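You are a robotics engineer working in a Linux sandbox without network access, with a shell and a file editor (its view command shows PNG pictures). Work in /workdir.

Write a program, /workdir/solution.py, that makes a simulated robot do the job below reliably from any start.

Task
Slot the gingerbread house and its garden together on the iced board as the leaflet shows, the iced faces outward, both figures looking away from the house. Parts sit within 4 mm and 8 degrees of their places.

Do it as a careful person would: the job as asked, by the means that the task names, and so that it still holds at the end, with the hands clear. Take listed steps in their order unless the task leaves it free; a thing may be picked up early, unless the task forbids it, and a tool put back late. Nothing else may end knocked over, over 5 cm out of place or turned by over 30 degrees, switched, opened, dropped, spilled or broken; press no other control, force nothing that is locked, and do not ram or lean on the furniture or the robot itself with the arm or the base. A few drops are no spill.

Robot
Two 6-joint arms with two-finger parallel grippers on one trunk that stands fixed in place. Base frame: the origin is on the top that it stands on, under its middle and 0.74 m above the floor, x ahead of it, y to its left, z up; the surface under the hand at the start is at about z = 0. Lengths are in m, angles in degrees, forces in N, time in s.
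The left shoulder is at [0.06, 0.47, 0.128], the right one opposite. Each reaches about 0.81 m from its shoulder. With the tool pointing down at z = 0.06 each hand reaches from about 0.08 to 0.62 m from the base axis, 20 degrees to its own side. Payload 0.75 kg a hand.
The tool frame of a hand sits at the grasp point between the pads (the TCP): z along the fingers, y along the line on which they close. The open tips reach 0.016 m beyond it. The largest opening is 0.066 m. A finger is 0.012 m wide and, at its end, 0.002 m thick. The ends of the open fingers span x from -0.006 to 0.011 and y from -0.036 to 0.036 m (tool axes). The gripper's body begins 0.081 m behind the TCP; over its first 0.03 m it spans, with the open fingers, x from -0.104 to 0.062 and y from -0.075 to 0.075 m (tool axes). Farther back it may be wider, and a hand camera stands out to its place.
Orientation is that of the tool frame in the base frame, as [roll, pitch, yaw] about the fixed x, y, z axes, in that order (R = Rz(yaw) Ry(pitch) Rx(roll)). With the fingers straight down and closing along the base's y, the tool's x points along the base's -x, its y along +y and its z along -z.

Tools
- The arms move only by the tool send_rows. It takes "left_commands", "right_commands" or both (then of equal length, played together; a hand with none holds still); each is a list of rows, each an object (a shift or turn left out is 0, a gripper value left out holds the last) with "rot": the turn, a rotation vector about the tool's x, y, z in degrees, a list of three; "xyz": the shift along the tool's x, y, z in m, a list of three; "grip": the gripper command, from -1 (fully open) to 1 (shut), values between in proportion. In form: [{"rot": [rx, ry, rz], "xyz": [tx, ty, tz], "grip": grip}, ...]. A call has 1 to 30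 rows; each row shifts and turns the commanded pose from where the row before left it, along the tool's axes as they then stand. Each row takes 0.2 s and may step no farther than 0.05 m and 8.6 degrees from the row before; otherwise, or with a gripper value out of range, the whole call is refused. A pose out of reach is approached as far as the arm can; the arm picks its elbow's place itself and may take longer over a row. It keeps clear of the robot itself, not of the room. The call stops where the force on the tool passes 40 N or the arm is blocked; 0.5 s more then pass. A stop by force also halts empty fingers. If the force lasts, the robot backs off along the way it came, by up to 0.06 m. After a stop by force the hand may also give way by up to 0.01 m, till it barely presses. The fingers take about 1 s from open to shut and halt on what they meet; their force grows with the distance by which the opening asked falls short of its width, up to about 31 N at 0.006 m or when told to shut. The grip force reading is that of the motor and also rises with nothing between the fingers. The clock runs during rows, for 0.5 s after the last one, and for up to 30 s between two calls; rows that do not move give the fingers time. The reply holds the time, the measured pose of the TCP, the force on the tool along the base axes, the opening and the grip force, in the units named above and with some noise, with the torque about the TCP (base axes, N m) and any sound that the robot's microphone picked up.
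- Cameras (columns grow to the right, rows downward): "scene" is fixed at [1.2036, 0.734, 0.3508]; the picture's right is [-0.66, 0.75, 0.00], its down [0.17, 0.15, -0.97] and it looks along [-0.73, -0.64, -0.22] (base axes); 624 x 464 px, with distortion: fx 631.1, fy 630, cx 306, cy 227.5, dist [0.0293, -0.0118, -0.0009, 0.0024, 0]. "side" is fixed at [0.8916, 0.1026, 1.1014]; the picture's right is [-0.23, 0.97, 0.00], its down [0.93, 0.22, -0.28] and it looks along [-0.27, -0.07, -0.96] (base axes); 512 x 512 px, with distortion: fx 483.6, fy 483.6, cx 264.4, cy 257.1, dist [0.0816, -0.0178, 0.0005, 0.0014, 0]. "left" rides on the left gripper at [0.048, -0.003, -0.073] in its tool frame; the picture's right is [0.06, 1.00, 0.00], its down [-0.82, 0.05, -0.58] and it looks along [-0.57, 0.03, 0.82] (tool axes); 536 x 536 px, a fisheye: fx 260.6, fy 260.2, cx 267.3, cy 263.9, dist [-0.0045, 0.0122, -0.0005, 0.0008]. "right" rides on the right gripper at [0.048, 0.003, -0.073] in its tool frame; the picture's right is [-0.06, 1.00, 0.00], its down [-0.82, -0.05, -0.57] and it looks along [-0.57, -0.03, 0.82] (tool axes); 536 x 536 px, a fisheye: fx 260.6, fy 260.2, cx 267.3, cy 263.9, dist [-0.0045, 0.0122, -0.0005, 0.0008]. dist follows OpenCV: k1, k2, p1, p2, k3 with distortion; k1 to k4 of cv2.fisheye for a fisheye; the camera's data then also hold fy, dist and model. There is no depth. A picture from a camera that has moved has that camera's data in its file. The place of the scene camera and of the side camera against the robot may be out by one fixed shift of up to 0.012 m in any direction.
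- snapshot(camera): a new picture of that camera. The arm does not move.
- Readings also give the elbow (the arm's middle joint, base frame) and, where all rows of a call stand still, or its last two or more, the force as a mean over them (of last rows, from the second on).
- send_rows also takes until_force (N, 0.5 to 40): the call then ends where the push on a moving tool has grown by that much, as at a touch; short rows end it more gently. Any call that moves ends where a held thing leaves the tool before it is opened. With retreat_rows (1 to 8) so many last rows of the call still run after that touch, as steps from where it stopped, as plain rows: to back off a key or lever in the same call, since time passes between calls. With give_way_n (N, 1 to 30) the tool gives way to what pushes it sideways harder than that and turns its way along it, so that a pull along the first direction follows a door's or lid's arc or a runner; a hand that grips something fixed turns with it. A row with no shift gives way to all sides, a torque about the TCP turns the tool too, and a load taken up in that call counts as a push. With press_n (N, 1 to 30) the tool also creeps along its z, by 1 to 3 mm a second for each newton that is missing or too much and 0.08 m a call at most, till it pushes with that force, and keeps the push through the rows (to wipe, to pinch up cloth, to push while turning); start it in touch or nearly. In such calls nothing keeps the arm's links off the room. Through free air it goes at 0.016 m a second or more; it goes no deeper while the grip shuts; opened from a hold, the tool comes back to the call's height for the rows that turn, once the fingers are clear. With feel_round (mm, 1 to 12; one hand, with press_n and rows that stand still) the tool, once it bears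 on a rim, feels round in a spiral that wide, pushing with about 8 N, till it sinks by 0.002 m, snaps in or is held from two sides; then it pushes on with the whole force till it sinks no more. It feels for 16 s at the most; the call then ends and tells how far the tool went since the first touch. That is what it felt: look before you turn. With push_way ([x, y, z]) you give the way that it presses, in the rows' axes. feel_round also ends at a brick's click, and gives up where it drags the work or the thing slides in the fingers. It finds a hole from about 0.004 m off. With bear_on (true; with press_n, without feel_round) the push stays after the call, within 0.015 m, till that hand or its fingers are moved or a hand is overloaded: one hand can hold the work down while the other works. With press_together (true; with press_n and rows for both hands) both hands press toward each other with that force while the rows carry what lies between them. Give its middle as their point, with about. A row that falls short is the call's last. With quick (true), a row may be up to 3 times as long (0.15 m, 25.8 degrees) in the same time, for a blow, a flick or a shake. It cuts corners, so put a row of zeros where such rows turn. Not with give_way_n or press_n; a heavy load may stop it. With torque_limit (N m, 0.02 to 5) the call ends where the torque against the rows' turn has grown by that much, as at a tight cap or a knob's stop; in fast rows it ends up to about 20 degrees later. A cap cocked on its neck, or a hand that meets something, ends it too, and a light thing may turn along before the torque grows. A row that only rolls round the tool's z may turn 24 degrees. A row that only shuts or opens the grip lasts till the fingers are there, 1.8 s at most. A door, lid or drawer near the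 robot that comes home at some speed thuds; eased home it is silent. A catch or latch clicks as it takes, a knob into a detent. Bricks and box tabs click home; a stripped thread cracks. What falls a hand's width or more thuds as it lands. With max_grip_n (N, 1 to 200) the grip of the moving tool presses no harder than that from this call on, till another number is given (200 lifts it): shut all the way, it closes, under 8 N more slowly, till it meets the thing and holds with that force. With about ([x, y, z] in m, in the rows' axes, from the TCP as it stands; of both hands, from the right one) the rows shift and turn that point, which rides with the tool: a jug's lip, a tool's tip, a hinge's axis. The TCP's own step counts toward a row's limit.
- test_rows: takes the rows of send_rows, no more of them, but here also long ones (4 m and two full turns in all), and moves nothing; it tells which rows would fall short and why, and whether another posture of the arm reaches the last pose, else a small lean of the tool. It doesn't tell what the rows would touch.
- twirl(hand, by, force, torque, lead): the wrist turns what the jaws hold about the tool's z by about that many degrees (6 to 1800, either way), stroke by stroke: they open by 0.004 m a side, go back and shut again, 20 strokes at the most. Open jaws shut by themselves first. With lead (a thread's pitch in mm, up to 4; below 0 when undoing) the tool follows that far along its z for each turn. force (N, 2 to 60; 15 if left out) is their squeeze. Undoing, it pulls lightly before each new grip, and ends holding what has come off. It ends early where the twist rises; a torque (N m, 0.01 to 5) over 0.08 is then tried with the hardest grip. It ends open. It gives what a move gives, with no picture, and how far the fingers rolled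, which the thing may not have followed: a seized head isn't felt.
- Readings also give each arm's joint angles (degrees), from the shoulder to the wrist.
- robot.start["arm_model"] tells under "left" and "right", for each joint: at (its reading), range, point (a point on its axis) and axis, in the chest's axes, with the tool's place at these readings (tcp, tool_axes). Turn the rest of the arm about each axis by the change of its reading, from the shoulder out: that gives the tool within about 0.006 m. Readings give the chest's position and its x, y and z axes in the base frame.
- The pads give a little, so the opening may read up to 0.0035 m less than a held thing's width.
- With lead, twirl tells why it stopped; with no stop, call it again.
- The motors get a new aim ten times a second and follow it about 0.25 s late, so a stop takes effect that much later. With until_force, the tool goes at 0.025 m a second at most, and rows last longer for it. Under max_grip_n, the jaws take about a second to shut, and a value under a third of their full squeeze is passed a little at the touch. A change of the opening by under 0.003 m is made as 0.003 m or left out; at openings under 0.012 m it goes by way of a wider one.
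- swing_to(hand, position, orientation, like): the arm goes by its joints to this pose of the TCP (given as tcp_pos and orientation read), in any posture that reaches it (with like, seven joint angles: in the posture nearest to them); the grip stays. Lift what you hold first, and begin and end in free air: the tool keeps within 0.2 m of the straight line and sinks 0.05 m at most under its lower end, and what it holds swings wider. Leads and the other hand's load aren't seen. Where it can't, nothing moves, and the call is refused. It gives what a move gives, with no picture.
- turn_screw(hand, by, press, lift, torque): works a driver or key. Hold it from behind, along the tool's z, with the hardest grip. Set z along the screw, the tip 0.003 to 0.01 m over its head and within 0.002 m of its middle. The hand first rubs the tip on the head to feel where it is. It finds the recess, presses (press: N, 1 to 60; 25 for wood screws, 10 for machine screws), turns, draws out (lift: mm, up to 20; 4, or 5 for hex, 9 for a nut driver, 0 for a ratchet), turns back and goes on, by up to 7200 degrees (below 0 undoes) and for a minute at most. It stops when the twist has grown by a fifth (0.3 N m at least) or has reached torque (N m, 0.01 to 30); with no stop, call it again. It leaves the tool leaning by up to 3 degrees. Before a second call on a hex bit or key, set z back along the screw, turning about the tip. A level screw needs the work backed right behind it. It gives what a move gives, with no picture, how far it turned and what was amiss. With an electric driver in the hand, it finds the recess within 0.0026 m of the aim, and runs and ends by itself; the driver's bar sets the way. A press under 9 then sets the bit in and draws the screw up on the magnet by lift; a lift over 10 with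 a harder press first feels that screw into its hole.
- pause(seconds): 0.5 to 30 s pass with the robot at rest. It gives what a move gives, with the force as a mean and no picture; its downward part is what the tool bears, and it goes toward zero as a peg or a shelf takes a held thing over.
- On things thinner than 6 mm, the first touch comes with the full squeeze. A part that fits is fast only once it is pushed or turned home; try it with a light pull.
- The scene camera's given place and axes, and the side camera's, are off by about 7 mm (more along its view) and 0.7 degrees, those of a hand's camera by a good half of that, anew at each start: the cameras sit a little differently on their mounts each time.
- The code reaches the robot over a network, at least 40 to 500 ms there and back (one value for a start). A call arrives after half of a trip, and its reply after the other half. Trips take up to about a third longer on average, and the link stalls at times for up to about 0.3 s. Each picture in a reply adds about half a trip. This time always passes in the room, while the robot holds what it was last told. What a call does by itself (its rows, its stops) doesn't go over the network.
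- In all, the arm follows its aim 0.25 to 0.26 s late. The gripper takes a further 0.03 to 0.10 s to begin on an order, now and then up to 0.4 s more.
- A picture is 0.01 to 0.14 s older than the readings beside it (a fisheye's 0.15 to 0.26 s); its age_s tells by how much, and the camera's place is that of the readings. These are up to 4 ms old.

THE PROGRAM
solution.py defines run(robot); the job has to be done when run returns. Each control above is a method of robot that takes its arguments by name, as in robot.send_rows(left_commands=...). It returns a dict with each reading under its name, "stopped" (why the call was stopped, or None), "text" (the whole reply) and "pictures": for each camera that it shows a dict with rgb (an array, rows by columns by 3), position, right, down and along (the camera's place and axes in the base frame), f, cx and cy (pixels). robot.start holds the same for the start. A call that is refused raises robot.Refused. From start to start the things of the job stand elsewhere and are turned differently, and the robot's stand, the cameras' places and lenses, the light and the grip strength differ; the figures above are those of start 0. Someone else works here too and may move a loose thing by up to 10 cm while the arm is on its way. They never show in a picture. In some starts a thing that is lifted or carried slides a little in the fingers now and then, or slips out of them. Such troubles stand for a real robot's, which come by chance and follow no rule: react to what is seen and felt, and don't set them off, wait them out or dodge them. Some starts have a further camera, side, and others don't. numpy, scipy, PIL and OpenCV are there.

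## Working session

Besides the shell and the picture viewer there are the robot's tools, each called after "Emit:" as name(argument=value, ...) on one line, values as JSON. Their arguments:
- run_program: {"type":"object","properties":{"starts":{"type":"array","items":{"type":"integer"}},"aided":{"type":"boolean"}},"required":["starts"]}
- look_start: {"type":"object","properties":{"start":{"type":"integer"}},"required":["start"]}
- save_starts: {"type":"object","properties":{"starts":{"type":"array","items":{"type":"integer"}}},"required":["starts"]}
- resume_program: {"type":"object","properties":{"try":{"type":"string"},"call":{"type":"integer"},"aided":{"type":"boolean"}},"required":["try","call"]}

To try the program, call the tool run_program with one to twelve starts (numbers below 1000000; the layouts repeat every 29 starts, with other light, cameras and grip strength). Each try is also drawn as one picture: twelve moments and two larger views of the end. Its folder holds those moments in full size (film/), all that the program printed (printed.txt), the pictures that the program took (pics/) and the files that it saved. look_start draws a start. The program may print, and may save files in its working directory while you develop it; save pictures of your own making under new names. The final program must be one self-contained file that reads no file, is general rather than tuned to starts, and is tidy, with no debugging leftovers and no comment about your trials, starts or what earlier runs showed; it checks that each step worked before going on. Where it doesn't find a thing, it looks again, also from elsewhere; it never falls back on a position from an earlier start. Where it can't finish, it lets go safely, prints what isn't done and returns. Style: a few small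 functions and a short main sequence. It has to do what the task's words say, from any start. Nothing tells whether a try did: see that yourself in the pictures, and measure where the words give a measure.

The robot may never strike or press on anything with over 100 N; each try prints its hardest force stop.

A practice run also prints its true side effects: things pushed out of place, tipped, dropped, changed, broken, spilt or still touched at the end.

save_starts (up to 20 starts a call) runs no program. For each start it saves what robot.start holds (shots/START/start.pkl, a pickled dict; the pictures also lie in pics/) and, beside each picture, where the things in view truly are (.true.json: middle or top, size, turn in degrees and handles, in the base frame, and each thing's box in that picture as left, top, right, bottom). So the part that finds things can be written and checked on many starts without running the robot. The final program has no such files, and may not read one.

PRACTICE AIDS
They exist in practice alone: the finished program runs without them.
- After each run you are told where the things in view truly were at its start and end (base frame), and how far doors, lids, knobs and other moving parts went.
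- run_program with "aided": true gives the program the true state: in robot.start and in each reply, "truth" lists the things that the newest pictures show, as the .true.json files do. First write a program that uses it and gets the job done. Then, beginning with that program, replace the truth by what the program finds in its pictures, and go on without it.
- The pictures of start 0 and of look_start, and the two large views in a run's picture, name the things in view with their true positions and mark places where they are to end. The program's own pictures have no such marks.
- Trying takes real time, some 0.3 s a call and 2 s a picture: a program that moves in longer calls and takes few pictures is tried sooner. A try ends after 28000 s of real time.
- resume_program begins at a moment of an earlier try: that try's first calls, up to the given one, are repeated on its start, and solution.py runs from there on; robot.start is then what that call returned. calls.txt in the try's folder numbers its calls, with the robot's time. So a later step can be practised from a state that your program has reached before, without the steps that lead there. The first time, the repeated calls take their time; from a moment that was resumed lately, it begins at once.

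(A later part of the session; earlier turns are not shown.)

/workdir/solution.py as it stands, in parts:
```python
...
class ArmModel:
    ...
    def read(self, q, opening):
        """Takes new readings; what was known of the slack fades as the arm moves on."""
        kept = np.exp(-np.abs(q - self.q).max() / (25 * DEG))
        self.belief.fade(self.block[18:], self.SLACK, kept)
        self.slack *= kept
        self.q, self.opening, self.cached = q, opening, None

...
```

View /workdir/w/front039b.png

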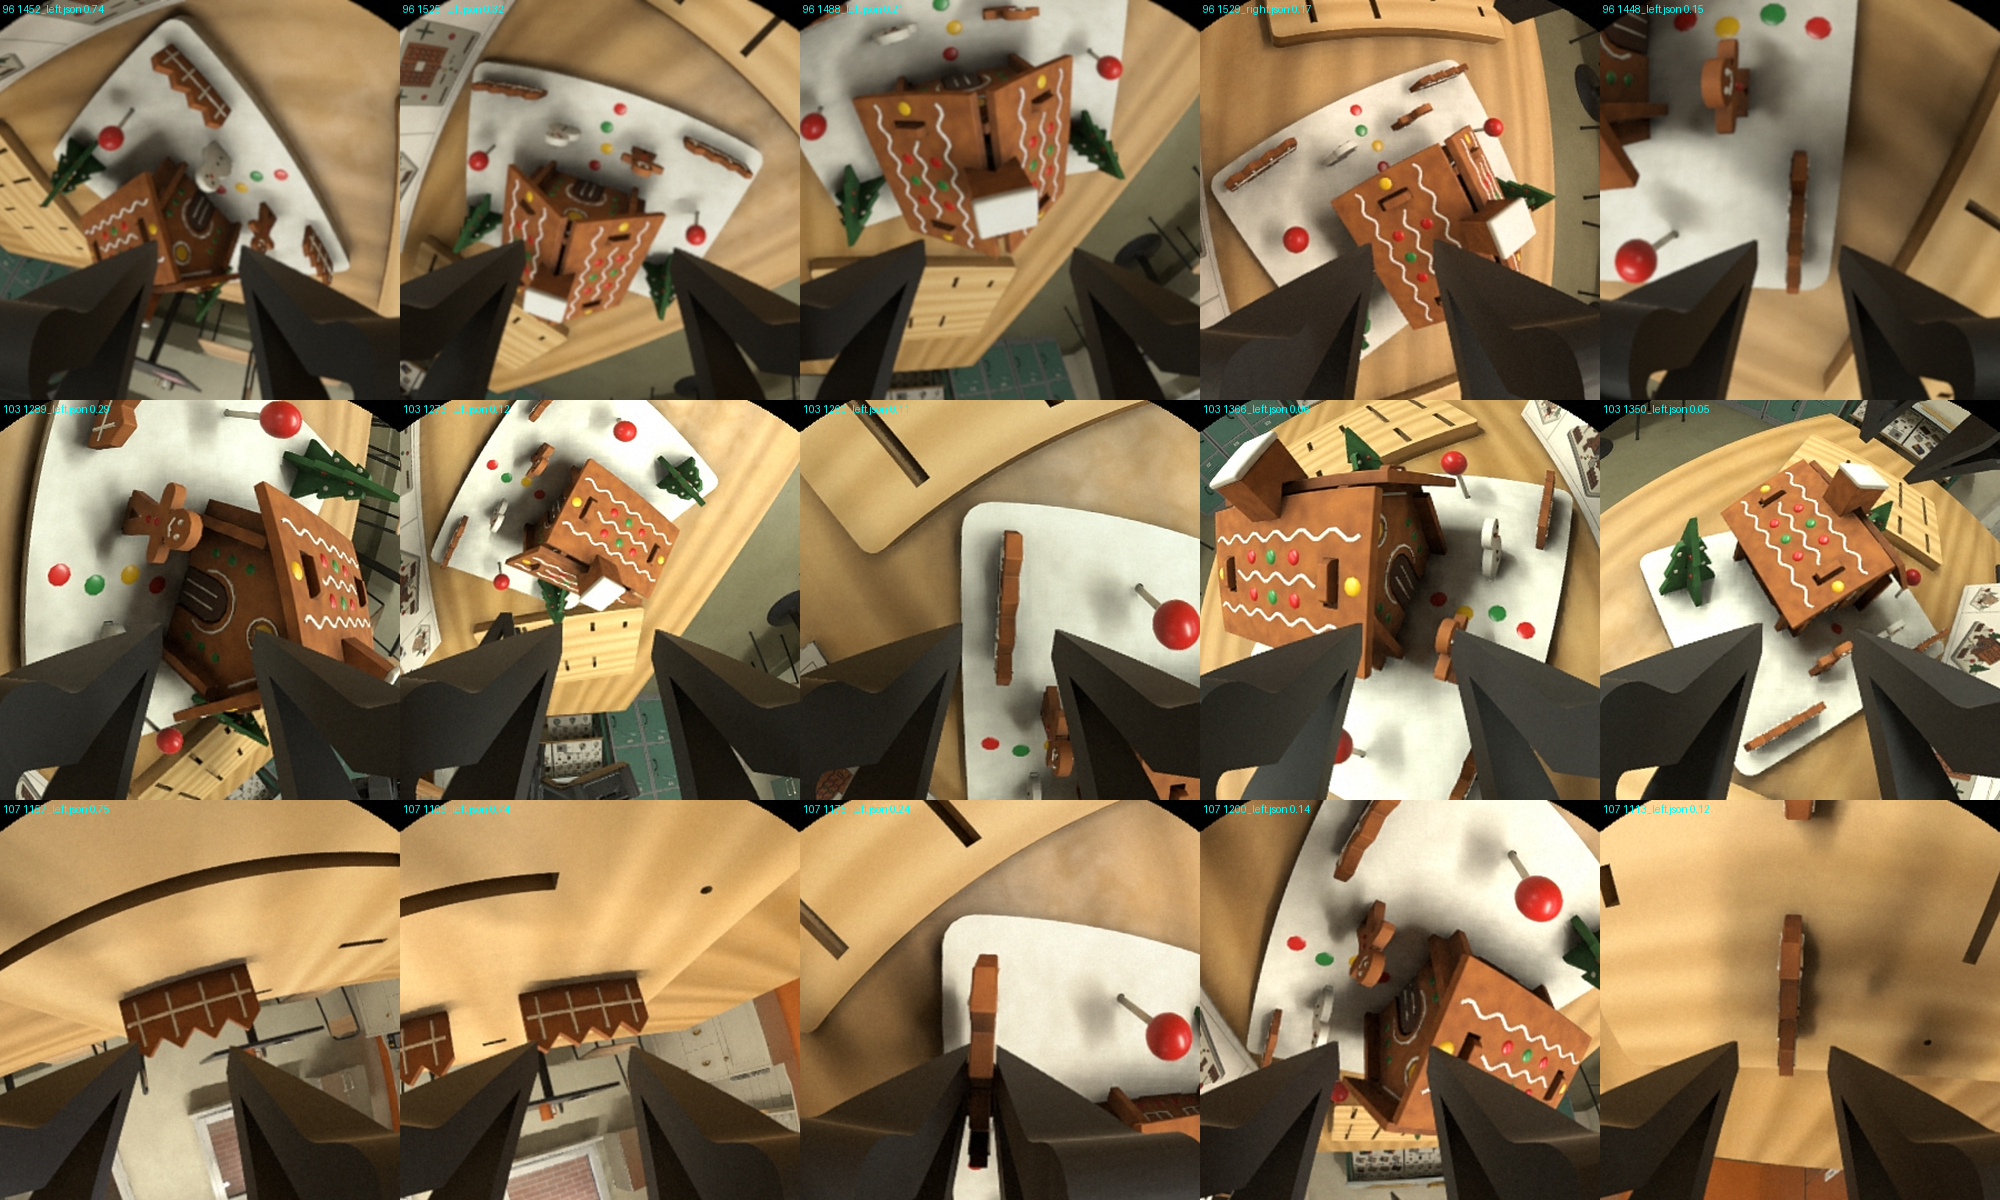

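```bash
cd /workdir && grep -n -i -E "open\(|pickle|\.save|imwrite|debug|dbg|truth|run 0|start [0-9]|trial|todo|import " solution.py; echo ---; grep -n "print(" solution.py; echo ---; sed -n 1,40p solution.py; echo ...; sed -n '/^def audit/,$p' solution.py; for d in runs/039_start*; do cmp $d/solution.py solution.py; done; python3 -m pyflakes solution.py 2>&1 | head
```

```text
7:import contextlib
8:import functools
9:import itertools
11:import cv2
12:import numpy as np
13:from scipy.spatial.distance import cdist
14:from scipy.spatial.transform import Rotation
---
2209:    print("Giving up:", trouble or "the part does not stay in its place")
2223:    print("Not in place: " + ", ".join(undone) if undone else "The house and its garden are built.")
---
"""Builds the gingerbread house and its garden on the iced board, in the leaflet's order.

The hand cameras match edge models of the kit to their pictures. One Kalman filter holds the pose of
every thing and the errors of both arms, so each picture also calibrates the arm that took it. Every
pick and every fit is planned free of collisions, felt home with a light touch and checked by eye.
"""
import contextlib
import functools
import itertools

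import cv2
import numpy as np
from scipy.spatial.distance import cdist
from scipy.spatial.transform import Rotation

MM, DEG = 1e-3, np.pi / 180
EX, EY, EZ = np.eye(3)
RNG = np.random.default_rng(0)


class Trouble(Exception):
    """A step did not work out; the caller looks again, above all for the thing concerned, and retries."""

    def __init__(self, text, thing=None):
        super().__init__(text)
        self.thing = thing


class Barred(Trouble):
    """No free way was found; nothing has moved."""


class Missing(Trouble):
    def __init__(self, thing):
        super().__init__(f"the {thing.kind} is not seen where it should be", thing)


# ---------------------------------------------------------------- poses

def unit(v):
...
python3.13: No module named pyflakes
```

```bash
cd /workdir && tail -130 solution.py; echo ------; grep -n -E "^\s*#|  # " solution.py | cut -c1-150 | head -90
```

```text
                part.apart = part.wobbly
                return True
        return False

    def fill(self, kind, place):
        """Works on a step of the leaflet and tells whether it is done."""
        for thing in (*self.bases, self.leaflet):
            if thing.misses > 3:
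                self.find(thing)
        if self.accept(kind, place):
            return True
        for part in self.loose_parts(kind, place):
            if kind == "lollipop" and part.parent not in (self.board, *self.arms):
                self.study(part)
        self.advance(self.loose_parts(kind, place), place)
        return self.accept(kind, place)

    def undone(self):
        return [(kind, place) for kind, place in STEPS if not any(
            part.kind == kind and part.place is not None and gap(part.place, place)[0] < 1 * MM for part in self.things)]

    def search(self, thing):
        """Finds a thing anew; of a part that is nowhere to be seen, the old pose is given up."""
        loose = thing not in (*self.bases, self.leaflet) and thing.parent not in self.arms
        if not self.find(thing) and loose:
            thing.put(None, NOWHERE, FREE_DOUBT)
        elif loose and thing.kind != "lollipop":
            with contextlib.suppress(Missing):
                self.study(thing)
                self.lodge(thing)

    def measure(self, parts):
        """Matches each of the fitted parts by itself, from several sides; gives those that were seen."""
        seen, eyes = set(), []
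        for target in (self.board, max(parts, key=lambda part: part.local[2, 3])):
            for arm in self.arms:
                with contextlib.suppress(Barred):
                    self.watch(arm, target, avoid=eyes)
                    seen |= self.look(arm)[1]
                    eyes.append(arm.camera()[:3, 3])
        for part in parts:
            for arm in self.arms:
                if misfit(part, self.board.pose() @ part.place) > 1 and not part.wobbly:
                    part.put(self.board, part.place, FREE_DOUBT * 1.5)
                    part.misses, seen = 1, seen - {part}
                if part not in seen or misfit(part, self.board.pose() @ part.place) > 1:
                    seen = seen.union(*[self.look(arm)[1] for _ in self.views(arm, part, 1 + part.misses)])
        return seen

    def audit(self):
        """Checks the whole work; parts that are out of place count as loose again or, if they carry others, as flaws."""
        parts, self.flaws = [part for part in self.things if part.place is not None], []
        for part in parts:
            self.belief.loosen(part.block, FREE_DOUBT * (3 if part.wobbly else 1.5))
            part.apart, part.misses = True, 0
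        seen = self.measure(parts)
        for part in parts:
            absent, part.apart = part not in seen and part.misses > 0, part.wobbly
            if absent or misfit(part, self.board.pose() @ part.place) > 1:
                if part.kind not in TOPMOST:
                    self.flaws.append(part.kind)
                    continue
                self.lodge(part)
                if absent:
                    self.search(part)
        return True

    def recover(self, trouble):
        """Frees the hands and searches for whatever was lost or missed."""
        wanted = [trouble.thing] if trouble.thing else []
        self.left.wait()
        for arm in self.arms:
            part = self.load(arm)
            if part and arm.opening < EMPTY:
                part.put(None, shift(part.pose()[:3, 3] * (1, 1, 0)) @ fallen_postures(part)[0], FREE_DOUBT * 4)
                wanted = [part]
            self.back_off(arm)
        for thing in wanted:
            self.search(thing)

    def finish(self):
        """Sets down whatever is still held and takes the hands clear."""
        for part in filter(None, map(self.load, self.arms)):
            plan = min((self.best_plan([part], joint, base, [local]) for joint, base, local in self.stopovers(part)),
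                       key=lambda plan: plan.cost, default=Plan(np.inf))
            if np.isfinite(plan.cost):
                self.carry_out(plan)
            else:
                self.lower(part.parent)
        for arm in self.arms:
            self.retire(arm)
        return True

    def lower(self, arm):
        """Takes a hand straight down to whatever is under it and lets go there."""
        part, drops = self.load(arm), np.arange(0, 0.3, 0.002)
        q = joint_angles(arm.shoulder, np.array([shift(-EZ * drop) @ arm.pose() for drop in drops]))
        free = within_limits(q) & (self.room.clearance(arm, np.nan_to_num(q))[:, 0] > 3 * MM)
        arm.glide(shift(-EZ * drops[max(np.argmin(free) - 1, 0)]) @ arm.pose())
        self.lodge(part)
        self.release(arm, min(arm.opening + 12 * MM, 0.066))


def attempt(builder, action, *arguments):
    """Repeats an action, with a new look after every trouble, until it has worked or the tries are spent."""
    trouble = None
    for _ in range(15):
        try:
            if trouble:
                builder.recover(trouble)
            if action(*arguments):
                return True
            trouble = None
        except Trouble as caught:
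            trouble = caught
    print("Giving up:", trouble or "the part does not stay in its place")
    return False


def run(robot):
    builder = Builder(robot)
    if attempt(builder, builder.survey):
        for _ in range(3):
            steps = builder.undone()
            if not steps or not all(attempt(builder, builder.fill, *step) for step in steps):
                break
            attempt(builder, builder.audit)
    attempt(builder, builder.finish)
    undone = [kind for kind, _ in builder.undone()] + builder.flaws
    print("Not in place: " + ", ".join(undone) if undone else "The house and its garden are built.")
------
38:# ---------------------------------------------------------------- poses
119:# ---------------------------------------------------------------- kinematics
202:# ---------------------------------------------------------------- shapes (outlines in mm)
360:# Where the parts stand in each rack, whose frame lies at the middle of its top.
370:# Slots in which a part can wait: those of its kind and, for small parts, the long ones.
391:# The leaflet's steps: the kind of part and its pose on the board, whose candy path leads along -y.
401:# ---------------------------------------------------------------- what is believed
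576:# ---------------------------------------------------------------- seeing
578:# Log red over green, log green over blue and log brightness of each colour, and how far they vary.
892:# ---------------------------------------------------------------- planning
908:# Planes that bound the arms' space: the table top, which may be grazed, and the room's furniture all round.
1039:# ---------------------------------------------------------------- grasps
1087:# Height and width of a pinch on a part's rim, how deep the fingers go, and what speaks against it.
1207:# ---------------------------------------------------------------- shifting the board or a rack
1209:# A state holds x, y and the yaw times this length.
1286:# ---------------------------------------------------------------- moving
1428:# ---------------------------------------------------------------- looking about
1436:# Poses of the left hand from which it surveys its half of the table; the right hand mirrors them.
1682:# ---------------------------------------------------------------- handling
1684:# Where a part is tried again after it missed its opening, in mm beside the place where that is seen.
1948:# ---------------------------------------------------------------- the job
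1952:# The yaw of the board that suits each kind of part and those that follow it.
1956:# Parts that carry no others, so that they can be set right at the end.
```

```bash
cd /workdir && python3 - <<'E'
import ast,re,collections
src=open('solution.py').read(); t=ast.parse(src)
names=collections.Counter(re.findall(r'[A-Za-z_]\w*',src))
un=[n.name for n in ast.walk(t) if isinstance(n,(ast.FunctionDef,ast.ClassDef)) and names[n.name]<2 and not n.name.startswith('__')]
print('unused',un)
L=sorted(((n.end_lineno-n.lineno+1,n.name) for n in ast.walk(t) if isinstance(n,ast.FunctionDef)),reverse=True)
print(len(L),L[:8])
E
```

```text
unused []
222 [(36, 'align'), (34, 'outline'), (30, 'viewpoint'), (30, 'plan_move'), (28, 'route'), (23, 'survey'), (23, 'cast'), (21, 'trace')]
```

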